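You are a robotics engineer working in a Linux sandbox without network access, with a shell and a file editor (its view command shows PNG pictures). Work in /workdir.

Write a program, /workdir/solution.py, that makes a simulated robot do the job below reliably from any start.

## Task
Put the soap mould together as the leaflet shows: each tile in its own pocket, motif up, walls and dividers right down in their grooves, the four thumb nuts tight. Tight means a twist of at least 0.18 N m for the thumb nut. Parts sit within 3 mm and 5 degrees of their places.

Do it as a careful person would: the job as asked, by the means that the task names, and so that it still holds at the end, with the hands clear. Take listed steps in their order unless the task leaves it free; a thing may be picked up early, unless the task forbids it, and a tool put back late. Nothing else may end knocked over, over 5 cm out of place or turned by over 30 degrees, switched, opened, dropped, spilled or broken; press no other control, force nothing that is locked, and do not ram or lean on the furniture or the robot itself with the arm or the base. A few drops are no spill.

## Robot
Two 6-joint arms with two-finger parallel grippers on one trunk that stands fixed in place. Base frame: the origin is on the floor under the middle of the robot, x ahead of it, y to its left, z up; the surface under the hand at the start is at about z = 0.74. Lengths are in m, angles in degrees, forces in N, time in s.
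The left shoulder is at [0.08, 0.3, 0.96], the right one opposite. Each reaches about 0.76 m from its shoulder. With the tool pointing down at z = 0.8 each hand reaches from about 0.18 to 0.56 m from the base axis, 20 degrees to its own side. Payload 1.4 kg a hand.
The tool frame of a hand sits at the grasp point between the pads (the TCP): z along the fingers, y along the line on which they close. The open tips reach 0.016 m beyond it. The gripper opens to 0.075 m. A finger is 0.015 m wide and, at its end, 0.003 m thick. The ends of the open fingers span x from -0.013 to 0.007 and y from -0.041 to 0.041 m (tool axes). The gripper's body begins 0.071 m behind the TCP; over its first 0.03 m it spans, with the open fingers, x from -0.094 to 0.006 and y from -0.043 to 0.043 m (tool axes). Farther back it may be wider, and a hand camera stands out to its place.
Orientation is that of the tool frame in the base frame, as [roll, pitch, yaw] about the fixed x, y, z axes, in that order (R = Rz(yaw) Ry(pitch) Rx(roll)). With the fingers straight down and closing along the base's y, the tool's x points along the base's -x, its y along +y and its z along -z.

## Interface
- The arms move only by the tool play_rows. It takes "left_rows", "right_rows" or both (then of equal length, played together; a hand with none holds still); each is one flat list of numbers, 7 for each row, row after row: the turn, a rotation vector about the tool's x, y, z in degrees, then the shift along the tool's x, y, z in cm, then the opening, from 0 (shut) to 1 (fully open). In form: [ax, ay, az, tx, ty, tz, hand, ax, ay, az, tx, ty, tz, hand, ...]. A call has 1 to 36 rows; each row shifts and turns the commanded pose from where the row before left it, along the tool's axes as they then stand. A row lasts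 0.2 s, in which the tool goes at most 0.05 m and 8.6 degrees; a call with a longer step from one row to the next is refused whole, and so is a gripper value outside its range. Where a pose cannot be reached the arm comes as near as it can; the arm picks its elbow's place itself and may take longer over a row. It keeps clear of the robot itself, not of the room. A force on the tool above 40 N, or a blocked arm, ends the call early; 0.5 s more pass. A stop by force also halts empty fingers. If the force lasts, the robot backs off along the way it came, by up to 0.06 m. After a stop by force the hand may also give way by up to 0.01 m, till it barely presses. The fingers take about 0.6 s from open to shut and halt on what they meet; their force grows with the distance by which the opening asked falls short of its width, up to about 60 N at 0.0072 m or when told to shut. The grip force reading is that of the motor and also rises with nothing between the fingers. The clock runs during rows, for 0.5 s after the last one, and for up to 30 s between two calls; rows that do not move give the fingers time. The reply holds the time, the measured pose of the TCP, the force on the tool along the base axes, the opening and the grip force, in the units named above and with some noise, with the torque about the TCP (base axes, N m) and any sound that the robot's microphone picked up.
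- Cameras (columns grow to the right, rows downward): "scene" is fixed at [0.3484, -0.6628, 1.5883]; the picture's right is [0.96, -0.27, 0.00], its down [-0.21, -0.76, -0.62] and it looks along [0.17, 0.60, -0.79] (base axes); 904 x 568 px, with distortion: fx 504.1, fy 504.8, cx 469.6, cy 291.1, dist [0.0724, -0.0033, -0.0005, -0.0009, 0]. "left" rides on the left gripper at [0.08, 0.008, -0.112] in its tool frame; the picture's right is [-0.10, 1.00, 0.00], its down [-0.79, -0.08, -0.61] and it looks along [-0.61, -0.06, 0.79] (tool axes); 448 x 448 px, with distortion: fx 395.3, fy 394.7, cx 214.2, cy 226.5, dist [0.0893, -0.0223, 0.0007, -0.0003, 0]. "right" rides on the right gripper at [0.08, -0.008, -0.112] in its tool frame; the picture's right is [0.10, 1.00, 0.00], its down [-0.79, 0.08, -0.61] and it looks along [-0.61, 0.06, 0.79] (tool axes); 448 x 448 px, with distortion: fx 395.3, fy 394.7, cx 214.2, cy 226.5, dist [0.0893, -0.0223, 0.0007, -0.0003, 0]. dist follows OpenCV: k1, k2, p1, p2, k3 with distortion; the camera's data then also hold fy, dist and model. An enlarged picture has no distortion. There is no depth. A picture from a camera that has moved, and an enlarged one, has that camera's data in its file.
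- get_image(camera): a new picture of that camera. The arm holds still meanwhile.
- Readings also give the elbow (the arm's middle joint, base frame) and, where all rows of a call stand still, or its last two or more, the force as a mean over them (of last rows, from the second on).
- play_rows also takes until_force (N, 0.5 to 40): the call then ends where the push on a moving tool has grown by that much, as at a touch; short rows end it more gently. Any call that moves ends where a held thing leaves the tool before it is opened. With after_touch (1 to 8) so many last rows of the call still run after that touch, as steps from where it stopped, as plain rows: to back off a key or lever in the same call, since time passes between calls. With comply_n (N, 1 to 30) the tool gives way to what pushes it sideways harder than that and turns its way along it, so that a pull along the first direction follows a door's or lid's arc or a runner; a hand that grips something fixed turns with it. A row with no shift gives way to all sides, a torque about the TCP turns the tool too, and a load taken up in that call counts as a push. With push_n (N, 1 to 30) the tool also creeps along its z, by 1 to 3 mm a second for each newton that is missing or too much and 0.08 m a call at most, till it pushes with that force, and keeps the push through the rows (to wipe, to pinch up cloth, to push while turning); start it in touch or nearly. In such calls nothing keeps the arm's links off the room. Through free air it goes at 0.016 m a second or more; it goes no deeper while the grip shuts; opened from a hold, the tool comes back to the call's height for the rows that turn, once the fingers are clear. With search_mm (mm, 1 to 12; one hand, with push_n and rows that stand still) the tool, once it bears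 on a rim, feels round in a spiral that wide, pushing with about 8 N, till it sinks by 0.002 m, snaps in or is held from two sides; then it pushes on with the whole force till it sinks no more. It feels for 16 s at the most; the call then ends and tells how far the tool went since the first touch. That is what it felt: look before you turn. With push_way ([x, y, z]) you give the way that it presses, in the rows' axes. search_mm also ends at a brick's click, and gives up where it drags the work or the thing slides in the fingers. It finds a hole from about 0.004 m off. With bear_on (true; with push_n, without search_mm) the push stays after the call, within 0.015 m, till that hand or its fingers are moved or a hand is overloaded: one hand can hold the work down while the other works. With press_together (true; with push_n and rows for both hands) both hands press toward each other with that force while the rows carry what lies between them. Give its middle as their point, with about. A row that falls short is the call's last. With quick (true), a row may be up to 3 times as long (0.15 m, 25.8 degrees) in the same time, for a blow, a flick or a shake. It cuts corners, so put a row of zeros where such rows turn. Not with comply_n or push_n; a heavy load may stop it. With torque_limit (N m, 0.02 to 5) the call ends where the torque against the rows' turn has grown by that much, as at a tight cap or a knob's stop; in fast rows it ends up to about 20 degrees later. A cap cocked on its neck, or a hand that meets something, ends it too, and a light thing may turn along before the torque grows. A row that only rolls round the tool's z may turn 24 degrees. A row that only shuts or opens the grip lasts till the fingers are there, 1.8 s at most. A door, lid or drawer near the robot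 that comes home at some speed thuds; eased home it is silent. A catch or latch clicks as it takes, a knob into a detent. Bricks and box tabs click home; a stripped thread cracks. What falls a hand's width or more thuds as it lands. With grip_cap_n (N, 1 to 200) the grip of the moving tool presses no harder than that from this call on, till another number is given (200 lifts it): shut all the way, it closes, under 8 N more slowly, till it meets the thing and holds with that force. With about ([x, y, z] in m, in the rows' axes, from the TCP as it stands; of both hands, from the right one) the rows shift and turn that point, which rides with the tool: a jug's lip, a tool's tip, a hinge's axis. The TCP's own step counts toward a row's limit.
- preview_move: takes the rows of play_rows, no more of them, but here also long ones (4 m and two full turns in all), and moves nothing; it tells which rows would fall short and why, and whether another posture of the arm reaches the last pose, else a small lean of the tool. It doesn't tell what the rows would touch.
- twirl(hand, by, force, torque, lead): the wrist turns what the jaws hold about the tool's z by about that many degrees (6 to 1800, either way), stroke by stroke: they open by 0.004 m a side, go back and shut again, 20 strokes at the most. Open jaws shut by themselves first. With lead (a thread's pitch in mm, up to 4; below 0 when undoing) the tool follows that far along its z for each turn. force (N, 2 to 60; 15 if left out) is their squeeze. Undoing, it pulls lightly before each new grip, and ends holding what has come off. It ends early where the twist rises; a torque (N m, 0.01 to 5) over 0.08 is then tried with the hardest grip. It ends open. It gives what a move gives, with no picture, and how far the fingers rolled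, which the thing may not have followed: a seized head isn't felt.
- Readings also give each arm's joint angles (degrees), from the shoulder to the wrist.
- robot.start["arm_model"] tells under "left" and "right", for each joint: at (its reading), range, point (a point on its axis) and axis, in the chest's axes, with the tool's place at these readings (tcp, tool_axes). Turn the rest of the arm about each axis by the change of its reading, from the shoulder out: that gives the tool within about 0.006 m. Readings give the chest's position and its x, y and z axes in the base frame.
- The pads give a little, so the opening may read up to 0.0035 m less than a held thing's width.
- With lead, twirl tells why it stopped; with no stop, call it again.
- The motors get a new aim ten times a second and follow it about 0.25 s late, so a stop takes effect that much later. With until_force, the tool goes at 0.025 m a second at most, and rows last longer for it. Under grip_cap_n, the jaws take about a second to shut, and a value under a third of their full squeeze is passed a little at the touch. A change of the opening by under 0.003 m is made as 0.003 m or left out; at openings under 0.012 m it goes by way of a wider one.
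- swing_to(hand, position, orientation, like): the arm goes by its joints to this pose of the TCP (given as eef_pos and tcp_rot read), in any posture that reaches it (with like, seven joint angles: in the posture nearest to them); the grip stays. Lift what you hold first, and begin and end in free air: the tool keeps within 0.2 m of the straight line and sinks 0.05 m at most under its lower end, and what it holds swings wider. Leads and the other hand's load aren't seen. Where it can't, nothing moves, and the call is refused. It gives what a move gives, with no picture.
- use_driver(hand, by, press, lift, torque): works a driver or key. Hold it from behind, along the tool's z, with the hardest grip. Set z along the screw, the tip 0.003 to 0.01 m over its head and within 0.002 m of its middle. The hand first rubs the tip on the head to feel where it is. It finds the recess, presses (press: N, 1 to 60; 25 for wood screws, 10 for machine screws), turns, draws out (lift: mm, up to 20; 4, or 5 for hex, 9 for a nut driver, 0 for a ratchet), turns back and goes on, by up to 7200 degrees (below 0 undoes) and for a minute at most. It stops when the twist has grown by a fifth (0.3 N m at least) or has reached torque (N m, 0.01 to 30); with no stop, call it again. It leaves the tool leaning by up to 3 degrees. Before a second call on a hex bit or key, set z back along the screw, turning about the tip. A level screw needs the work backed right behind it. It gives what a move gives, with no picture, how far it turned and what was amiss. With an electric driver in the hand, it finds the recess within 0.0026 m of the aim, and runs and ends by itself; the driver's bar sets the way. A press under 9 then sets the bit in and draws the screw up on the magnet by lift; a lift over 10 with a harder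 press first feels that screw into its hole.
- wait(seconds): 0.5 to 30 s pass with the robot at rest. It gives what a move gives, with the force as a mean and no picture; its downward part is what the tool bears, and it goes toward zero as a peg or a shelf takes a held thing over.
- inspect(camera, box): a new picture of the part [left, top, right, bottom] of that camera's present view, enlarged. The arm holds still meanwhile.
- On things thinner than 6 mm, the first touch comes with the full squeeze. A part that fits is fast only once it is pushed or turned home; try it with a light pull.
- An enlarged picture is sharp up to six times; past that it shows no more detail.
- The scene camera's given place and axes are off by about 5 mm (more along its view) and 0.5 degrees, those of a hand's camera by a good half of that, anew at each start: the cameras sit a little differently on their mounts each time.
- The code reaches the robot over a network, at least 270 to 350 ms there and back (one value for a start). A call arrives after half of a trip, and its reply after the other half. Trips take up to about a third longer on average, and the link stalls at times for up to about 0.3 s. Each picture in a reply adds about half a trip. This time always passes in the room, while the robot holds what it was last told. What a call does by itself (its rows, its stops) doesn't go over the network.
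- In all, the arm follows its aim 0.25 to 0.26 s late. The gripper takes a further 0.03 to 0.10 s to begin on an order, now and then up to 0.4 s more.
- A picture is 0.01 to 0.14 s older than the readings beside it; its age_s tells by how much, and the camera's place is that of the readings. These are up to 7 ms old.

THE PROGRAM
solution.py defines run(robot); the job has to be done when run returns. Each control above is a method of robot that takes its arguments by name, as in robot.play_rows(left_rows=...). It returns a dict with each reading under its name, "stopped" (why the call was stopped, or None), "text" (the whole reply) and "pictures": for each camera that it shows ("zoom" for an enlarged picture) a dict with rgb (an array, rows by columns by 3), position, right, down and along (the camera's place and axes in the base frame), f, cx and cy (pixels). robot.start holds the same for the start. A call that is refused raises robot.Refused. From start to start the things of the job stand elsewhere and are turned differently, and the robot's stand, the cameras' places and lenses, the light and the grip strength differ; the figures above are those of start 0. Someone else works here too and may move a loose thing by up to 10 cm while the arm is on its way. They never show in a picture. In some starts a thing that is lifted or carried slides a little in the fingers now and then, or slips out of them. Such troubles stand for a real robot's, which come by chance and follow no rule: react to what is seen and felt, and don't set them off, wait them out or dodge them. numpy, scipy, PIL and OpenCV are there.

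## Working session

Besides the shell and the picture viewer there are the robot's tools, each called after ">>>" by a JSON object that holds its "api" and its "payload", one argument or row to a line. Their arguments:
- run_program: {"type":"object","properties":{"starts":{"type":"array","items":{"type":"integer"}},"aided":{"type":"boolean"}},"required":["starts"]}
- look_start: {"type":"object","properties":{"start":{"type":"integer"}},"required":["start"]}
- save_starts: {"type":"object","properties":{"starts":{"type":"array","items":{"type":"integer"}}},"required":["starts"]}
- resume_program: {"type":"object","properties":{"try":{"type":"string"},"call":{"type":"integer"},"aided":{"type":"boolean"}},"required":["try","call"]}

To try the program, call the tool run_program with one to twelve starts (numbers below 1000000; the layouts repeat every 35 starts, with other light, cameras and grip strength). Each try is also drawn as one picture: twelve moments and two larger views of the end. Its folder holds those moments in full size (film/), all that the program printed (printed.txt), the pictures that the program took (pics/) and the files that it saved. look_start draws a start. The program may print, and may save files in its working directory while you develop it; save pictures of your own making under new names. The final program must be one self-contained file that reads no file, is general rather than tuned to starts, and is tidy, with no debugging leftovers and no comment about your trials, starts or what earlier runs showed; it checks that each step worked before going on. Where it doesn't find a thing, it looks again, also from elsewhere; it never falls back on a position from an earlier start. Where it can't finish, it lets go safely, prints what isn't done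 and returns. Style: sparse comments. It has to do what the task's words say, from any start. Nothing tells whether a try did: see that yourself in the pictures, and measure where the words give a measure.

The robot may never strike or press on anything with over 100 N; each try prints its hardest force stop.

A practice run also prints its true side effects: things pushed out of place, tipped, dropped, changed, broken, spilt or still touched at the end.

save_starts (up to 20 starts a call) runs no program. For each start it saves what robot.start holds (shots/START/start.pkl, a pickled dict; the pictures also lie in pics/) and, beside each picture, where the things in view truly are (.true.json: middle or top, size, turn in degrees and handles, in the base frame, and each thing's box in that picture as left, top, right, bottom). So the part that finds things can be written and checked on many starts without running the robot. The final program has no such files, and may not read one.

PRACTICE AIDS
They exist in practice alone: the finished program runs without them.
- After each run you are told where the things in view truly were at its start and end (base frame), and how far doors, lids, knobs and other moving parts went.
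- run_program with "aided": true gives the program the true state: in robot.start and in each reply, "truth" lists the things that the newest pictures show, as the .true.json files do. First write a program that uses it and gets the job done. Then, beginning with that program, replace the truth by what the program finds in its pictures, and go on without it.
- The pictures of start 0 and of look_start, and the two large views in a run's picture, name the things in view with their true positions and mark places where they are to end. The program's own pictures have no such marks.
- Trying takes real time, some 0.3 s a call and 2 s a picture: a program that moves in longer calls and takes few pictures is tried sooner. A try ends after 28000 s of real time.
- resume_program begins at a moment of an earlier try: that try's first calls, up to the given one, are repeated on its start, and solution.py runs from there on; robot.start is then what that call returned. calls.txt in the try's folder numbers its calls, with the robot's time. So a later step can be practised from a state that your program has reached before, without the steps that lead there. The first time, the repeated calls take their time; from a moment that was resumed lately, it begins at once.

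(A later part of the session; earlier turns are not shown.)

```bash
cd /workdir && cat src/80_job.py
```

```text
# ---------------------------------------------------------------- the job

EASY, AWKWARD = 5, 14


class Job(Hands):
    def goals(self, slot):
        return [self.base.world @ where for where in slot.poses]

    def nearest_first(self, thing):
        return sorted(self.rig.arms, key=lambda arm: np.linalg.norm(thing.world[:3, 3] - arm.foot))

    def anywhere(self, arms, part):
        return lambda spots, yaws: awkwardness(arms, part.kind, spots, yaws, 0.46)

    def relocate(self, part, cost_of, ghosts=(), suits=lambda goal: True):
        """Moves a part to a free place on the table, if there is a way."""
        goals = free_places(part, self.things + list(ghosts), self.outline, cost_of)
        for batch in (goals[:4], goals[4:12], goals[12:]):
            batch = list(filter(suits, batch))
            for arm in self.nearest_first(part) if batch else ():
                way = plan(arm, part, self.things, batch, 0.012)
                if way and way.cost < 2 * AWKWARD:
                    self.pick(way)
                    self.put_down(arm, way.goal)
                    return True
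        return False

    def clear_away(self, parts, ghosts):
        """Moves parts out of the way of these shapes, and if possible also out of the rack's way."""
        lane = complex(*self.rack.world[:2, 3]) - np.linspace(0.05, 0.2, 4)[:, None]
        for part in parts:
            reach = self.anywhere(self.nearest_first(part)[:1], part)
            if not self.relocate(part, lambda spots, yaws: reach(spots, yaws) + 3 * (abs(spots - lane).min(0) < 0.11), ghosts):
                return False
        return True

    def shove(self, thing, cost_of):
        """Slides a thing to a place where it costs less, if there is a way."""
        riders = self.riders(thing)
        for arm in self.nearest_first(thing):
            way = slide_plan(arm, thing, riders, self.things, self.outline, lambda moves: cost_of(arm, moves))
            if way:
                touch, move, blockers = way
                ghosts = [Thing(t.kind, between(np.eye(4), move, s) @ t.world) for t in [thing] + riders for s in (0.33, 0.67, 1)]
                if self.clear_away(blockers, ghosts):
                    self.slide(arm, thing, touch, move)
                    return True
        return False

    def draw_near(self, part):
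        """Slides a part, or the rack that it stands in, to where a hand can take it, if there is a way."""
        wanted = self.riders(self.rack) if part.parent else [part]
        return self.shove(part.chain()[-1], lambda arm, moves: sum(
            awkwardness([arm], t.kind, planar(t.world)[0] + moves, yaw_of(t.world), 0.47) for t in wanted))

    def return_rack(self):
        for _ in range(4 if self.rack_home is not None and self.rack in self.things else 0):
            off = planar(self.rack.T)[0] - planar(self.rack_home)[0]
            if abs(off) < 0.025 or not self.shove(self.rack, lambda arm, moves: (abs(off + moves) / 0.005) ** 2):
                return

    def arrange(self):
        """Takes the base to where the arms reach all that is left to do, and moves the nuts that the mould would shut in."""
        for _ in range(4):
            needs = []
            for slot in [s for s in self.slots if not s.done]:
                sides = {self.nearest_first(t)[0] for t in self.loose() if t.name == slot.name and slot.kind != 'nut'}
                needs.append((slot, {arm: 12 * bool(sides and arm not in sides) for arm in self.rig.arms}))
            target, blockers = base_target(self.base, needs, self.around(self.base, *self.riders(self.base)), self.outline)
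            mould = [Thing('base', target)] + [Thing(slot.kind, target @ slot.poses[0]) for slot in self.slots]
            for nut in [t for t in self.loose() if t.kind == 'nut' and t not in blockers]:
                ways = (plan(arm, nut, mould + [t for t in self.loose() if t.kind == 'nut']) for arm in self.nearest_first(nut))
                blockers += [nut] * (not any(way and way.cost < EASY for way in ways))
            if self.clear_away(blockers, [Thing('base', between(self.base.world, target, share)) for share in (0.33, 0.67, 1)]):
                if gap(target, self.base.world)[0] < 1e-6:
                    return
                self.drag_base(target)

    def deliver(self, arm, slots):
        """Puts the part in this hand into one of the slots, or else down on the table."""
        part = arm.held
        arm.tries += 1
        options = [(slot, where) for slot in slots if slot.name == part.name and arm.tries <= 3 for where in slot.poses]
        for goals in ([self.base.world @ where for _, where in options], None):
            goals = free_places(part, self.things, self.outline, self.anywhere([arm], part)) if goals is None else goals
            poses = np.array(goals).reshape(-1, 4, 4) @ inverse(part.T)
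            cost = strain(arm, poses, ENTRY[part.kind] + 0.008, 4 * DEG) + 0.05 * np.arange(len(poses))
            cost += [max(0.002 - clearance(T, hand_points(arm.width + 0.004), self.around(part), table=False), 0) / 0.0005 for T in poses]
            if len(cost) and cost.min() < np.inf:
                return self.place(arm, *options[cost.argmin()]) if options else self.put_down(arm, goals[cost.argmin()])
            options = []
        raise Trouble(f'there is no place for the {part.name}')

    def bring(self, part, slot):
        """Makes a part ready for a slot that it cannot be taken straight to; tells whether there was a way."""
        entry, goals = ENTRY[slot.kind], self.goals(slot)
        ways = [way for way in (plan(arm, part, self.things) for arm in self.rig.arms) if way]
        steady = part.parent is self.rack or stance(part)[1][2] < 0.03
        if steady and min([way.cost for way in ways], default=np.inf) > EASY and self.draw_near(part):
            return True
        if upright(part) and 'divider' not in part.kind:
            for arm in self.rig.arms if ways else ():
                suits = lambda goal: (way := plan(arm, part, self.things, goals, entry, at=goal)) and way.cost < AWKWARD - 3
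                if plan(arm, part, self.things, goals, entry, offered=True) and self.relocate(part, self.anywhere([arm], part), suits=suits):
                    return True
            return False
        for to_table in (False, True):
            for giver in [way.arm for way in ways]:
                taker = self.rig.other(giver)
                if to_table:
                    standing = Thing(part.kind, shift(0.4, 0, TABLE))
                    goals = free_places(standing, self.around(part), self.outline, self.anywhere([taker], part))[:6]
                way = goals and handover(giver, taker, part, self.things, goals, entry)
                if way:
                    self.hand_over(*way)
                    return True
        return False

    def fill(self, slots):
        """Takes up a part for one of these slots, or does what is needed before that."""
        pairs = [(slot, part) for slot in slots for part in self.loose() if part.name == slot.name]
        strays = [t for t in self.loose() if t.parent is None and not grounded(t)]
        if strays:
            top = max(strays, key=lambda t: stance(t)[0][2, 3])
            if all(part is not top for _, part in pairs) and self.relocate(top, self.anywhere(self.nearest_first(top)[:1], top)):
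                return
            pairs = [(slot, part) for slot, part in pairs if part is top] or pairs
        if not pairs:
            self.search()
            if any(t.name == slot.name for t in self.loose() for slot in slots):
                return
            raise Trouble(f'the {slots[0].name} is nowhere to be seen')
        best = None
        for rank in (0, 1):
            for slot, part in pairs:
                if upright(part) and not (best and best.cost < EASY):
                    way = plan(self.nearest_first(part)[rank], part, self.things, self.goals(slot), ENTRY[slot.kind])
                    best = way if way and (not best or way.cost < best.cost) else best
        if not best or best.cost > AWKWARD:
            pairs.sort(key=lambda pair: np.linalg.norm(pair[1].world[:3, 3] - self.nearest_first(pair[1])[0].foot))
            if any(self.bring(part, slot) for slot, part in pairs):
                return
            if not best:
                self.arranged = None
                raise Trouble(f'no hand can bring the {pairs[0][1].name} to its place')
        self.pick(best)

    def advance(self):
        """Does the next thing that is due, and tells whether there was any."""
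        due = next((left for step in self.steps if (left := [slot for slot in step if not slot.done])), None)
        holding = [arm for arm in self.rig.arms if arm.held]
        if not due:
            return False
        if self.base not in self.things:
            self.search()
            if self.base not in self.things:
                raise Trouble('the base is nowhere to be seen')
        elif holding:
            self.deliver(holding[0], [slot for slot in due if not slot.part])
        elif self.arranged is None or gap(self.arranged, self.base.world)[0] > 0.03:
            self.arrange()
            self.arranged = self.base.world
        elif any(slot.part for slot in due):
            self.tighten(next(slot for slot in due if slot.part))
        else:
            if not self.riders(self.rack):
                self.return_rack()
            self.fill(due)
        return True

    def recover(self):
        """Gets the hands clear after a trouble, and looks at what has changed."""
        for arm in self.rig.arms:
            part = arm.held
            if part and (arm.opening < 0.6 * arm.width or part.parent is not arm.tool):
                arm.held = None
                if part.parent is arm.tool:
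                    self.lose(part)
            if not arm.held and arm.asked == 0 and arm.opening > 0.002:
                self.rig.grip({arm: arm.opening + 0.008})
            if arm.tool.T[2, 3] < TABLE + 0.15:
                if self.alarm is None and not arm.held:
                    self.alarm = arm.tool.T[:3, 3]
                self.rise(arm, HOVER + (ENTRY[part.kind] if arm.held else 0))
        if self.outline is None:
            self.prepare()
        elif self.alarm is not None:
            self.search()

    def finish(self):
        for arm in self.rig.arms:
            if arm.held:
                self.deliver(arm, [])
        for arm in self.rig.arms:
            self.park(arm)

    def work(self):
        troubled, troubles = True, 0
        for _ in range(160):
            try:
                if troubled:
                    self.recover()
                    troubled = False
                if not self.advance():
                    break
            except (Trouble, self.rig.robot.Refused) as trouble:
                print('Trouble:', trouble)
                troubled, troubles = True, troubles + 1
                if troubles > 20:
                    break
        try:
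            self.recover() if troubled else None
            self.finish()
        except (Trouble, self.rig.robot.Refused) as trouble:
            print('Trouble:', trouble)
        left = [slot.name + ' is not ' + ('tight' if slot.part else 'in its place') for slot in self.slots if not slot.done]
        print('Not done: ' + '; '.join(left) if left else 'The mould is put together.')


def run(robot):
    Job(robot).work()
```

```bash
cd /workdir && cat src/00_geometry.py src/30_arm.py
```

```text
"""Assembles the soap mould with two soft arms, guided by edge models fitted to the cameras' pictures."""
import functools
import itertools
import math

import cv2
import numpy as np

MM = 0.001
DEG = np.pi / 180
TABLE = 0.74
UP = np.array([0.0, 0.0, 1.0])
RNG = np.random.default_rng(0)


# ---------------------------------------------------------------- poses

def turn(vector):
    return cv2.Rodrigues(np.asarray(vector, float))[0]


def rotvec(R):
    w = np.array([R[2, 1] - R[1, 2], R[0, 2] - R[2, 0], R[1, 0] - R[0, 1]]) / 2
    sine, cosine = np.linalg.norm(w), (np.trace(R) - 1) / 2
    if sine > 1e-6:
        return w / sine * np.arctan2(sine, cosine)
    return w if cosine > 0 else cv2.Rodrigues(np.ascontiguousarray(R))[0].ravel()


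def pose(R=None, p=(0, 0, 0)):
    T = np.eye(4)
    if R is not None:
        T[:3, :3] = R
    T[:3, 3] = p
    return T


def shift(x=0.0, y=0.0, z=0.0):
    return pose(None, (x, y, z))


def raised(T, height):
    return shift(z=height) @ T


def flat(x, y, z, yaw):
    return pose(turn((0, 0, yaw)), (x, y, z))


inverse = np.linalg.inv


def apply(T, points):
    return np.asarray(points, float) @ T[:3, :3].T + T[:3, 3]


def from_twist(x):
    return pose(turn(x[3:]), x[:3])


def to_twist(T):
    return np.r_[T[:3, 3], rotvec(T[:3, :3])]


def about(point, vector):
    R = turn(vector)
    return pose(R, point - R @ point)


def yaw_of(T):
    return np.arctan2(T[1, 0], T[0, 0])


def wrap(angle, period=2 * np.pi):
    return (angle + period / 2) % period - period / 2


def unit(v):
    return v / (np.linalg.norm(v, axis=-1, keepdims=True) + 1e-12)


def between(A, B, share):
    return pose(A[:3, :3] @ turn(share * rotvec(A[:3, :3].T @ B[:3, :3])), A[:3, 3] + share * (B[:3, 3] - A[:3, 3]))


def line(A, B, step, angle=6 * DEG):
    """Evenly spaced poses after A, up to B."""
    count = int(max(np.array(gap(A, B)) / (step, angle))) + 1
    return [between(A, B, (i + 1) / count) for i in range(count)]


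def downward(yaw, tilt=0.0, p=(0, 0, 0)):
    """A tool that points down, its camera looking towards yaw; tilt swings the fingers that way."""
    return pose(turn((0, 0, yaw)) @ turn((0, -tilt, 0)) @ np.diag([-1.0, 1.0, -1.0]), p)


def gap(A, B):
    D = inverse(A) @ B
    return np.linalg.norm(D[:3, 3]), np.linalg.norm(rotvec(D[:3, :3]))


def spread(xyz, degrees):
    """Standard deviations of a pose, from millimetres and degrees."""
    return np.r_[np.ones(3) * xyz * MM, np.ones(3) * degrees * DEG]


def on_table(xy, degrees):
    return spread(np.r_[np.ones(2) * xy, 0], (0, 0, degrees))


class Node:
    """A frame whose pose is given relative to a parent frame."""

    def __init__(self, T, parent=None):
        self.T, self.parent = T, parent

    @property
    def world(self):
        return self.T if self.parent is None else self.parent.world @ self.T

    def chain(self):
        return [self] + (self.parent.chain() if self.parent else [])

    def attach(self, parent):
        W = self.world
        self.parent = parent
        self.T = W if parent is None else inverse(parent.world) @ W


# ---------------------------------------------------------------- the arms

LIMITS = np.array([(-148, 173), (-88, 118), (2, 175), (-88, 88), (2, 178), (-118, 118)]) * DEG
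STRAIGHTEST, ELBOW_PLAY = 26 * DEG, 8.5 * DEG
SLACK = np.array([0.7, 0.6, 0.8, 1.2, 1.6, 1.5]) * DEG
WIDEST = 0.075


class Trouble(Exception):
    """A step did not work."""


def camera_pose(picture):
    return pose(np.c_[picture['right'], picture['down'], picture['along']], picture['position'])


def hand_things(T, opening):
    return [Thing('hand', T)] + [Thing('finger', T @ np.diag([1, side, 1, 1]) @ shift(y=opening / 2)) for side in (1, -1)]


class Arm:
    """The readings' kinematics, and a calibrated copy of them that tells where the tool truly is."""

    def __init__(self, name):
        self.name, self.side = name, 1 if name == 'left' else -1
        s = self.side
        self.foot = np.array([0.06, 0.3 * s, 0.96])
        self.pivots = self.foot + [(0, 0, 0), (0.02, 0, 0), (0.02, 0, 0.264), (-0.04, 0, 0.509), (-0.04, 0, 0.583),
                                   (-0.04, 0, 0.583), (0.004, -0.1663 * s, 0.583)]
        self.axes = np.array([(0, 0, -s), (0, 1, 0), (0, 1, 0), (0, 1, 0), (-s, 0, 0), (0, 1, 0)], float)
        self.home = pose(np.array([(1, 0, 0), (0, 0, -s), (0, s, 0)]), self.pivots[6])
        self.screws = np.zeros((6, 4, 4))
        for screw, axis, pivot in zip(self.screws, self.axes, self.pivots):
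            screw[:3, :3], screw[:3, 3] = np.cross(np.eye(3), axis), np.cross(pivot, axis)
        along = unit(np.array([-0.6092, -0.0596 * s, 0.7908]))
        right = unit(np.cross(along, UP))
        self.tool = Node(np.eye(4))
        self.camera = Node(pose(np.c_[right, np.cross(along, right), along], (0.08, 0.0078 * s, -0.112)), self.tool)
        self.q = self.read = self.aim = self.aimed = self.opening = self.held = self.width = None
        self.asked, self.tries = WIDEST, 0
        self.forget()

    def forget(self):
        self.sightings, self.flaws, self.doubt, self.fix = [], np.zeros(48), np.eye(48), np.eye(4)
        self.links = self.flawed_links(self.flaws)

    def flawed_links(self, flaws):
        """Each link is a little out of shape, and each joint reads off."""
        twists = flaws[:42].reshape(7, 6) * np.vstack([spread(10, 0.4), [spread(0.8, 0.15)] * 5, spread(1.5, 0.3)])
        twists[:6, 3:] += self.axes * (flaws[42:] * (0.7, 0.7, 1, 3, 2, 2) * DEG)[:, None]
        twists[:2, 4] += np.array([-0.7, 0.8]) * DEG
        return [shift(*p) @ from_twist(x) @ shift(*-p) for p, x in zip(self.pivots, twists)]

    def forward(self, q, links=None):
        q = np.asarray(q)[..., None, None]
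        T = np.eye(4)
        for i, screw in enumerate(self.screws):
            if links:
                T = T @ links[i]
            T = T @ (np.eye(4) + np.sin(q[..., i, :, :]) * screw + (1 - np.cos(q[..., i, :, :])) * screw @ screw)
        return (T @ links[6] if links else T) @ self.home

    def limbs(self, q):
        T, parts = np.eye(4), []
        for kind, screw, angle in zip((None, 'upper arm', 'forearm', 'wrist'), self.screws, self.true_posture(q, self.links)):
            T = T @ (np.eye(4) + np.sin(angle) * screw + (1 - np.cos(angle)) * screw @ screw)
            parts += [Thing(kind, T @ shift(*self.foot))] if kind else []
        return parts

    def body(self):
        return self.limbs(self.q) + hand_things(self.tool.T, self.opening)

    def backward(self, T):
        x, z = T[..., :3, 0], T[..., :3, 2]
        wrist = T[..., :3, 3] - 0.1663 * z - 0.044 * x - self.foot
        out = unit(wrist * (1, 1, 0))
        dot = lambda a, b: (a * b).sum(-1)
        pitch = np.arctan2(dot(z, out), z[..., 2]) % (2 * np.pi)
        level = out * np.cos(pitch)[..., None] - UP * np.sin(pitch)[..., None]
        r, h = dot(wrist, out) - 0.02 - 0.074 * np.sin(pitch), wrist[..., 2] - 0.074 * np.cos(pitch)
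        upper, fore = 0.264, np.hypot(0.06, 0.245)
        bend = np.arccos(np.clip((r * r + h * h - upper ** 2 - fore ** 2) / (2 * upper * fore), -1, 1))
        q2 = np.arctan2(r, h) - np.arctan2(fore * np.sin(bend), upper + fore * np.cos(bend))
        q3 = bend + np.arctan2(0.06, 0.245)
        return np.stack([-self.side * np.arctan2(out[..., 1], out[..., 0]), q2, q3, pitch - q2 - q3,
                         np.arccos(np.clip(-self.side * dot(z, np.cross(UP, out)), -1, 1)),
                         -self.side * np.arctan2(dot(np.cross(level, x), z), dot(level, x))], -1)

    def true_posture(self, q, links):
        """The wrist sags, and the elbow is never farther from its reading than its play."""
        sagged, pitch = np.array(q), np.sum(q[..., 1:4], -1)
        sagged[..., 3] += 0.8 * DEG * np.sin(pitch)
        sagged[..., 4] -= 0.5 * DEG * np.cos(pitch) * np.cos(q[..., 4])
        true = self.backward(self.forward(sagged, links))
        excess = np.clip(true[..., 2], q[..., 2] - ELBOW_PLAY, q[..., 2] + ELBOW_PLAY) - true[..., 2]
        return true + excess[..., None] * (0, -0.49, 1, -0.51, 0, 0)

    def truly(self, q):
        return self.fix @ self.forward(self.true_posture(q, self.links))

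    def solve(self, T):
        """The joint readings at which the tool truly has this pose (or these poses)."""
        q = true = self.backward(inverse(self.fix) @ np.asarray(T))
        for _ in range(5):
            q = q + wrap(true - self.true_posture(q, self.links))
        q[..., 2] = np.where(true[..., 2] < STRAIGHTEST - ELBOW_PLAY, 0, q[..., 2])
        return q

    def ease(self, q):
        """How far the posture is from the nearest joint limit and from the stretched arm."""
        return np.minimum(np.minimum(q - LIMITS[:, 0], LIMITS[:, 1] - q).min(-1) - 2 * DEG, q[..., 2] - STRAIGHTEST)

    def take(self, read):
        self.read = read
        self.tool.T = self.truly(self.q) @ inverse(self.forward(self.q)) @ read

    def keep_fix(self):
        """Keeps what a fit has made of the tool's pose as a correction for the moves nearby."""
        fitted = self.tool.T
        self.fix = np.eye(4)
        self.take(self.read)
        self.fix, self.tool.T = fitted @ inverse(self.tool.T), fitted

    def linearise(self, q):
        """The camera's pose, and how it changes with the flaws."""
        C = self.forward(self.true_posture(q, self.links)) @ self.camera.T
        back = inverse(C)
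        D = np.array([back @ self.forward(self.true_posture(q, self.flawed_links(self.flaws + step))) @ self.camera.T
                      for step in 1e-3 * np.eye(48)])
        return C, np.moveaxis(np.concatenate([D[..., :3, 3], D[..., (2, 0, 1), (1, 2, 0)]], -1), 0, -1) / 1e-3

    def camera_doubt(self, q):
        J = self.linearise(q)[1]
        return J @ self.doubt @ np.swapaxes(J, -1, -2) + np.diag(spread(0.8, 0.15) ** 2)

    def learn(self, camera, covariance):
        """Takes the camera's fitted pose as a sighting, and fits the flaws to all sightings."""
        seen = camera @ inverse(self.read @ self.camera.T) @ self.forward(self.q) @ self.camera.T
        self.sightings.append((self.q, seen, inverse(np.linalg.cholesky(covariance + np.diag(spread(0.6, 0.12) ** 2)))))
        qs, seen, whiten = map(np.array, zip(*self.sightings))
        for _ in range(2):
            C, J = self.linearise(qs)
            r = np.einsum('nij,nj->ni', whiten, [to_twist(D) for D in inverse(C) @ seen])
            w = 1 / np.sqrt(1 + (r * r).mean(1) / 9) if _ else np.ones(len(r))
            J, r = (w[:, None, None] * whiten @ J).reshape(-1, 48), (w[:, None] * r).ravel()
            self.doubt = inverse(J.T @ J + np.eye(48))
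            self.flaws = self.flaws + self.doubt @ (J.T @ r - self.flaws)
            self.links = self.flawed_links(self.flaws)
        self.take(self.read)


class Rig:
    """Talks to the robot."""

    def __init__(self, robot):
        self.robot = robot
        self.left, self.right = self.arms = Arm('left'), Arm('right')
        self.scene = Node(camera_pose(robot.start['pictures']['scene']))
        self.update(robot.start)

    def other(self, arm):
        return self.arms[arm is self.left]

    def update(self, reply):
        self.reply = reply
        for arm in self.arms:
            roll, pitch, yaw = np.array(reply[arm.name + '_tcp_rot']) * DEG
            arm.q = np.delete(reply[arm.name + '_joint angles'], 2) * DEG
            arm.take(pose(turn((0, 0, yaw)) @ turn((0, pitch, 0)) @ turn((roll, 0, 0)), reply[arm.name + '_eef_pos']))
            arm.opening = reply[arm.name + '_opening']
            arm.aim = arm.read
        return reply

    def play(self, paths, **options):
        """Plays paths of poses, given as the readings would have them, and tells why they were stopped, if so."""
        paths = {arm: line(arm.aim, path[0], 0.04, 8 * DEG) + list(path[1:]) for arm, path in paths.items()}
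        count = max(map(len, paths.values()))
        for first in range(0, count, 36):
            rows, aims = {}, {}
            for arm, path in paths.items():
                poses = [arm.aim] + [path[min(i, len(path) - 1)] for i in range(first, min(first + 36, count))]
                steps = np.array([to_twist(inverse(a) @ b) for a, b in zip(poses, poses[1:])])
                table = np.c_[steps[:, 3:] / DEG, steps[:, :3] * 100, np.full(len(steps), arm.asked / WIDEST)]
                rows[arm.name + '_rows'], aims[arm] = np.round(table, 5).ravel().tolist(), poses[-1]
            stopped = self.update(self.robot.play_rows(**rows, **options))['stopped']
            if 'meet the other arm' in self.reply['text']:
                raise Trouble("the arms are in each other's way")
            for arm, aim in aims.items():
                arm.aimed = arm.read if stopped else aim
            for arm in self.arms:
                if arm.held and arm.opening < 0.6 * arm.width:
                    raise Trouble(f'the {arm.held.name} slipped out of the fingers')
            if stopped:
                return stopped
            for arm in aims if first + 36 < count else ():
                arm.aim = arm.aimed

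    def rows_through(self, arm, postures, step=0.04):
        """Poses for a way through these postures, straight in the joints' space."""
        path, last = [], arm.q
        for q in postures:
            fine = arm.forward(np.linspace(last, q, 9))
            lengths = [max(np.array(gap(a, b)) / (step, 7.5 * DEG)) for a, b in zip(fine, fine[1:])]
            path += list(arm.forward(np.linspace(last, q, int(8 * max(lengths)) + 2)[1:]))
            last = q
        return path

    def rows_along(self, arm, poses, step):
        """Poses for a way that is truly straight between these poses."""
        path = [arm.tool.T]
        for T in poses:
            path += line(path[-1], T, step)
        return self.reachable(arm, path[1:])

    def reachable(self, arm, poses):
        """True poses as the readings would have them."""
        postures = arm.solve(poses)
        if arm.ease(postures).min() < -6 * DEG:
            raise Trouble(f'the {arm.name} arm cannot reach there')
        return list(arm.forward(postures))

    def follow(self, paths, **options):
        stopped = self.play(paths, **options)
        if stopped:
            raise Trouble(stopped)

    def move(self, arm, *poses, step=0.02, **options):
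        self.follow({arm: self.rows_along(arm, poses, step)}, **options)

    def settle(self, arm, T, within=0.7 * MM, lever=0.05, tries=3):
        """Corrects the tool's pose till it is that near, for points as far from it as the lever."""
        for _ in range(tries):
            offset, angle = gap(arm.tool.T, T)
            if np.hypot(offset, angle * lever) < within:
                break
            self.move(arm, T)

    def way_in(self, arm, T):
        """Poses that lead up and come down to this one from the same side in every joint, so that friction and play act alike."""
        q, above = arm.solve([T, raised(T, 0.01)])
        way = (above - q) * (0, 1, 1, 1, 0, 0)
        way = np.where(way < 0, -1, 1) * np.maximum(abs(way), SLACK)
        clear = [raised(arm.aim, T[2, 3] - arm.tool.T[2, 3] + 0.004)] * int(arm.tool.T[2, 3] < T[2, 3])
        return clear + line(clear[0] if clear else arm.aim, arm.forward(q + way), 0.02) + list(arm.forward(q + np.outer((1, 0.5, 0), way)))

    def trim(self, arm, share):
        """Lets the next move make up for only a share of the last one's error, and hardly press any harder."""
        arm.aim = between(arm.aimed, arm.read, share)
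        arm.aim[2, 3] = min(arm.read[2, 3], arm.aimed[2, 3] + 0.001)

    def grip(self, widths, **options):
        for arm, width in widths.items():
            arm.asked = float(np.clip(width, 0, WIDEST))
        self.play({arm: [arm.read] * (3 if arm.asked == 0 else 1) for arm in widths}, **options)

    def picture(self, camera, box=None):
        if box is None:
            return self.robot.get_image(camera=camera)['pictures'][camera]
        return self.robot.inspect(camera=camera, box=[int(round(b)) for b in box])['pictures']['zoom']

    def look(self, arm, box=None):
        return View(self.picture(arm.name, box), arm.camera, self.other(arm).body()).mask_gripper(arm.opening)
```

```bash
cd /workdir && cat src/60_job.py
```

```text
# ---------------------------------------------------------------- what is known of the table, and how the hands look at it

def bump(point, width):
    return np.exp(-0.5 * ((CELLS[:, :2] - point[:2]) ** 2).sum(1) / width ** 2)


def resting(outwards):
    return np.array([-outwards, 10, 94, 76, 90, -2 * max(outwards - 40, 0)]) * DEG


class Lookout:
    def __init__(self, robot):
        self.rig = Rig(robot)
        self.steps = leaflet()
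        self.slots = sum(self.steps, [])
        self.base, self.rack = Thing('base', np.eye(4)), Thing('rack', np.eye(4))
        self.parts = [Thing(slot.kind, np.eye(4), slot.name) for slot in self.slots]
        for part, y in zip([p for p in self.parts if 'divider' in p.kind], RACK_SLOTS):
            part.parent, part.T = self.rack, shift(y=y, z=0.006)
        self.things = []
        self.alarm = self.outline = self.rack_home = self.arranged = None

    def around(self, *but):
        return [t for t in self.things if t not in but]

    def riders(self, thing):
        return [t for t in self.parts if t.parent is thing]

    def loose(self):
        return [t for t in self.parts if t in self.things and t.parent in (None, self.rack)]

    def lost(self):
        return [t for t in (self.base, self.rack, *self.parts) if t not in self.things and t.parent is None]

    def lose(self, thing):
        for part in [thing] + self.riders(thing) * (thing is self.rack):
            part.attach(None)
            self.things = self.around(part, *self.riders(part) * (part is self.base))
        self.alarm = thing.world[:3, 3]

    def obstacles(self, arm):
        return self.around(arm.held) + self.rig.other(arm).body()

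    def swing(self, arm, T, opening=None):
        goal = arm.solve(T) if np.ndim(T) == 2 else T
        if arm.ease(goal) < -6 * DEG:
            raise Trouble(f'the {arm.name} arm cannot reach there')
        if opening is not None and not arm.held:
            arm.asked = opening
        self.rig.follow({arm: self.rig.rows_through(arm, route(arm, goal, self.obstacles(arm)) or [goal])})
        arm.fix = np.eye(4)
        arm.take(arm.read)

    def park(self, arm, outwards=40):
        if abs(arm.q - resting(outwards)).max() > 5 * DEG:
            self.swing(arm, resting(outwards))

    def use(self, arm):
        self.park(self.rig.other(arm))

    def find_mount(self, arm):
        """Finds how the camera sits on the hand from the open fingers in its picture."""
        self.rig.grip({arm: WIDEST})
        fingers = Thing('fingers', np.eye(4), parent=arm.tool)
        fit = Fit([View(self.rig.picture(arm.name), arm.camera)], [fingers], {arm.camera: spread(3, 0.25)}, spacing=3)
        if fit.search(count=6000).search(count=300).refine().support()[0] < 0.55:
            fit.undo()

    def spot_base(self):
        """Finds the base in the scene camera's picture, moving the arms if they hide it."""
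        rig, best = self.rig, (0, None)
        wide = View(rig.robot.start['pictures']['scene'], rig.scene)
        uv = wide.project(grid((0.3, 0.8), (-0.25, 0.25), (TABLE, TABLE), step=0.5))
        half = min(max(np.ptp(uv, axis=0) / wide.size), 1) * wide.size / 2
        middle = np.clip(uv.mean(0), half, wide.size - half)
        arm, points = rig.arms[int(rig.scene.T[1, 3] < 0)], grid((0.32, 0.68), (-0.17, 0.17), (TABLE, TABLE), step=0.04)
        seen = lambda q: in_sight(rig.scene.T[:3, 3], points, arm.limbs(q) + hand_things(arm.truly(q), WIDEST)).mean()
        self.use(arm)
        for outwards in sorted((40, 60, 80, 15, -10, -40), key=lambda a: abs(a - 40) / 400 - seen(resting(a))):
            self.park(arm, outwards)
            picture = rig.picture('scene', np.r_[middle - half, middle + half])
            view = View(picture, Node(camera_pose(picture)), rig.left.body() + rig.right.body(), spread((3, 3, 12), 0.3))
            value = find_base([view], self.base, [], []) * len(showing(view, surface(self.base), [])) / 24
            best = max(best, (value, self.base.T), key=lambda option: option[0])
            if value > 0.75:
                break
        if best[0] < 0.4:
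            raise Trouble('the base is nowhere to be seen')
        self.base.T, self.things = best[1], [self.base]

    def calibrate(self, arm):
        """Learns where the hand truly is from pictures of the base, and gives those pictures."""
        self.use(arm)
        arm.forget()
        postures = overlooks(arm, apply(self.base.world, grid((-0.04, 0.04), (-0.04, 0.04), (0.02, 0.02), step=0.02)), (0.22, 0.44))[:150]
        views = []
        for _ in range(min(16, len(postures))):
            if len(views) < 2:
                worth = 0.1 * RNG.random(len(postures)) - (arm.truly(postures) @ arm.camera.T)[:, 2, 2]
            else:
                worth = np.linalg.slogdet(arm.camera_doubt(postures))[1] - 0.3 * abs(postures - arm.q).max(1)
            self.swing(arm, postures[worth.argmax()], WIDEST)
            postures = np.delete(postures, worth.argmax(), 0)
            view = self.rig.look(arm).frozen()
            fit = Fit([view], [self.base], {view.camera: np.linalg.cholesky(arm.camera_doubt(arm.q))})
            support, points = fit.search(count=20000 if len(views) < 3 else 4000).search(count=300).refine().support()
            if support > 0.68 and points > 60:
                arm.learn(view.camera.T, fit.error(view.camera))
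                views.append(view)
            if len(views) == 6:
                break
        if len(views) < 4:
            raise Trouble(f'the {arm.name} camera does not make out the base')
        return views

    def prepare(self):
        for arm in self.rig.arms:
            self.find_mount(arm)
        self.spot_base()
        for arm in self.rig.arms:
            views = self.calibrate(arm)
        orient(views, self.base, on_table(0.3, 0.1), [], 2)
        DECK.T = shift(*np.mean([apply(arm.links[0], arm.foot) - arm.foot for arm in self.rig.arms], 0)[:2], TABLE)
        self.search()
        self.outline, self.rack_home = border(self.things), self.rack.T if self.rack in self.things else None

    def scan(self, wanted, count):
        """Pictures from the free hands of the cells that are most wanted; lowers the want for those seen."""
        pool, rows = [], []
        for arm in [arm for arm in self.rig.arms if not arm.held]:
            weight = wanted * np.clip(0.6 + 5 * arm.side * CELLS[:, 1], 0.01, 1)
            postures = overlooks(arm, RNG.choice(CELLS, 500, p=weight / weight.sum()), (0.25, 0.5))[:400]
            pool += [(arm, q, C[:3, 3]) for q, C in zip(postures, arm.truly(postures) @ arm.camera.T)]
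            rows.append(coverage(arm.truly(postures) @ arm.camera.T))
        seen, eyes, chosen, views = np.vstack(rows), np.array([eye for *_, eye in pool]), [], []
        for _ in range(count if pool else 0):
            best = (seen @ wanted).argmax()
            chosen.append(pool[best])
            wanted *= 1 - 0.7 * seen[best]
            seen[np.linalg.norm(eyes - eyes[best], axis=1) < 0.06] *= 0.5
        for arm, q, _ in sorted(chosen, key=lambda c: (c[0].side, c[1][0])):
            self.use(arm)
            self.swing(arm, q, WIDEST)
            views.append(self.rig.look(arm).frozen())
        return views

    def review(self, views):
        """Gives up the things that these views should show and do not."""
        for thing in [t for t in self.things if t.parent is None]:
            others = self.around(thing, *self.riders(thing))
            clear = [v for v in views if len(showing(v, surface(thing), others)) >= 18]
            if clear and thing in self.things:
                before = thing.T
                value = examine(clear, thing, sliding(thing, 3, 2), others, self.riders(thing))
                if value < (0.56 if thing.kind == 'nut' else 0.62):
                    thing.T = before
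                    if value < 0.4 or thing.kind != 'nut' or shade(clear, surface(thing), 'nut', others) < 0.25:
                        self.lose(thing)

    def identify(self, tile, views):
        """Gives a tile the colour, of those not yet in the mould, that it has shown so far."""
        tile.tint += tint(views, tile, self.things)
        rivals = [t for t in self.parts if t.kind == 'tile' and t.parent is not self.base]
        like = min(rivals, key=lambda t: abs(wrap(np.angle(tile.tint) - HUES[t.name] * DEG)))
        tile.name, like.name = like.name, tile.name

    def recognise(self, views, fallen, least):
        """Looks for the lost things in these views; gives the places of those that fewer than the least number show."""
        base, rack, doubtful = self.base, self.rack, []
        if base in self.lost() and find_base(views, base, self.riders(base), self.things) > 0.68:
            self.things += [base] + self.riders(base)
        if rack in self.lost() and self.riders(rack) and find_rack(views, rack, self.riders(rack), self.things):
            self.things += [rack] + self.riders(rack)
        for thing in detect(views, [t for t in self.lost() if t is not base and not self.riders(t)], self.things, fallen):
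            if sum(len(showing(v, surface(thing), self.things)) >= 8 for v in views) < least:
                doubtful.append(thing.world[:3, 3])
            else:
                self.things.append(thing)
                if thing.kind == 'tile':
                    thing.tint = 0
                    self.identify(thing, views)
        for part in self.loose():
            if 'divider' in part.kind and upright(part) and rack in self.things and gap(part.world, rack.world)[0] < 0.06:
                part.attach(rack)
        return doubtful

    def search(self):
        """Looks over the table, first round the spot where something happened, till everything is found."""
        spot, views = self.alarm, []
        wanted = np.ones(len(CELLS)) if spot is None else bump(spot, 0.08)
        for turn_, count in enumerate((12, 3, 3, 4, 4) if spot is None else (3, 3, 4, 6, 6)):
            views = (views + self.scan(wanted, count))[-20:]
            if spot is not None:
                self.review(views[-count:])
            doubtful = self.recognise(views, spot is not None or turn_ > 2, 2 if turn_ < 3 else 1)
            self.alarm = None
            if not self.lost():
                return
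            near_deck = bump(np.array([0.26, 0]), 0.13) * any(t.kind == 'nut' for t in self.lost())
            wanted = wanted / wanted.max() * (1 + 4 * near_deck) + sum(bump(point, 0.05) for point in doubtful)
            wanted += 0 if spot is None else 0.5 * bump(self.lost()[0].world[:3, 3], 0.12 + 0.1 * turn_)

    def sight(self, arm, thing, reach=5):
        """Fits a thing and its neighbours to a new picture from this hand."""
        F, size = stance(thing)
        near = [t for t in self.things if t.parent is None]
        near = [t for t, room in zip(near, gaps(size, np.array([planar(F)[0]]), planar(F)[1], near)) if room < 0.07]
        main = thing.chain()[-1]
        priors = {t: sliding(t, reach, 0.6 * reach) if t is main else sliding(t, 3, 1.5) for t in near}
        priors.update({t: spread((3, 0.3, 0), (1, 0, 0)) for t in self.riders(self.rack) if self.rack in near})
        priors[arm.tool] = spread(1.5, 0.3)
        view = self.rig.look(arm)
        fit = Fit([view], near + [r for t in near for r in self.riders(t)], priors, self.things)
        fit.search([main, arm.tool], [main] + self.riders(main))
        for t in priors:
            if t not in (main, arm.tool):
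                fit.search([t], [t] + self.riders(t), 500)
        if shift_along(fit.refine().views, thing, self.things):
            return self.sight(arm, thing, 2) if reach > 2 else None
        support, points = fit.support(thing)
        gone = [t for t in near if fit.support(t)[0] < 0.25 and len(showing(view, surface(t), self.around(t))) > 15
                and shade([view], surface(t), t.kind, self.around(t)) < 0.15]
        gone += [thing] * int(support < (0.45 if thing.kind == 'nut' else 0.55) or points < 12)
        if gone:
            fit.undo()
            for t in gone:
                self.lose(t)
            raise Trouble(f'the {gone[-1].name} is not where it was')
        arm.keep_fix()
        if thing.kind == 'tile':
            self.identify(thing, [view])

    def observe(self, arm, goal, part):
        """Brings this hand's camera to where it sees the ends of the part go into their places."""
        length, _, height = part.shape.size
        entry = ENTRY[part.kind]
        points = apply(goal, grid((-length / 2, length / 2), (0, 0), (max(entry, height) + 0.002, entry + height), step=length / 6))
        postures, ways = viewpoints(arm, points.mean(0), max(0.2, 0.06 + 0.85 * length) + np.array([0, 0.14]), (20, 60))
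        cameras = arm.truly(postures) @ arm.camera.T
        facing = abs(ways @ goal[:3, 1]) if part.kind != 'nut' else np.hypot(*ways.T[:2])
        worth = facing - 2 * np.linalg.norm(cameras[:, :3, 3] - points.mean(0), axis=1) - 0.05 * abs(postures - arm.q).max(1)
        worth[arm.truly(postures)[:, 0, 3] > 0.62] = -np.inf
        things, cloud, best = self.obstacles(arm), hand_points(WIDEST), (-np.inf, None)
        hand = self.rig.other(arm).body()
        things += [Thing(t.kind, raised(t.world, rise)) for rise in (0.03, -entry - 0.012) for t in hand]
        for i in np.argsort(-worth)[:200]:
            if worth[i] <= best[0]:
                break
            X = apply(inverse(cameras[i]), points)
            uv = X[:, :2] / X[:, 2:]
            seen = (abs(uv[:, 0]) < 0.5) & (uv[:, 1] > -0.54) & (uv[:, 1] < 0.1) & in_sight(cameras[i, :3, 3], points, hand)
            value = worth[i] + 2 * (seen.mean() - 1)
            if value > best[0] and clearance(arm.truly(postures[i]), cloud, things, 0.03) >= 0.025:
                if all(apart(arm.limbs(q)[1:], things[-len(hand):] + hand) > 0.03 for q in np.linspace(postures[i], arm.q, 4)[:3]):
                    best = value, postures[i]
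        if best[1] is not None:
            self.swing(arm, best[1], WIDEST)
        return best[1] is not None

    def watch(self, arms, part, doubt, mould=True):
        """Fits a part in the hand or just let go, and the mould under it, to new pictures from these hands."""
        views = [self.rig.look(arm) for arm in arms]
        mould = [self.base] + [t for t in self.riders(self.base) if t is not part] if mould else []
        held, size = part.parent is arms[0].tool, part.shape.size
        tilts = np.minimum(0.004 / np.maximum(size[1::-1], 0.02) / DEG, 5) * (1 if size[2] < size[1] else (0.05, 1.5))
        for k in (doubt, 3):
            priors = {t: on_table(0.35 * doubt, 0.1 * doubt) for t in mould if t.kind != 'tile'}
            priors.update({arm.tool: spread(1.5 * doubt, 0.3 * doubt) for arm in arms if mould or arm is not arms[0]})
            priors.update({self.base: on_table(3 * k, 1.2 * k)} if mould else {})
            priors[part] = pinched(part, k * k + k) if held else spread((1, 1, 3), (*tilts, 0.5))
            fit = Fit(views, [part] + mould, priors, self.things, spacing=4)
            if mould:
                fit.search([self.base] + [arm.tool for arm in arms], mould, 4000)
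            fit.search([part] + [arm.tool for arm in arms[1:] if not mould], [part], 3000).refine()
            share = [fit.support(part), fit.support(*mould)]
            if all(support > 0.5 or points < 15 for support, points in share):
                for arm in arms:
                    arm.keep_fix()
                return fit
            fit.undo()
        missing = part if share[1][0] > 0.5 or share[1][1] < 15 else self.base
        if missing is self.base or not held:
            self.lose(missing)
        raise Trouble(f'the {missing.name} is not where it should be')


def pinched(part, k):
    """A prior for a part that may have slid and turned between the pads."""
    return np.kron(np.eye(2), part.T[:3, :3].T) * spread((2 * k, 0.3, 1.3 * k), (0.2, 2 * k, 0.2))
```

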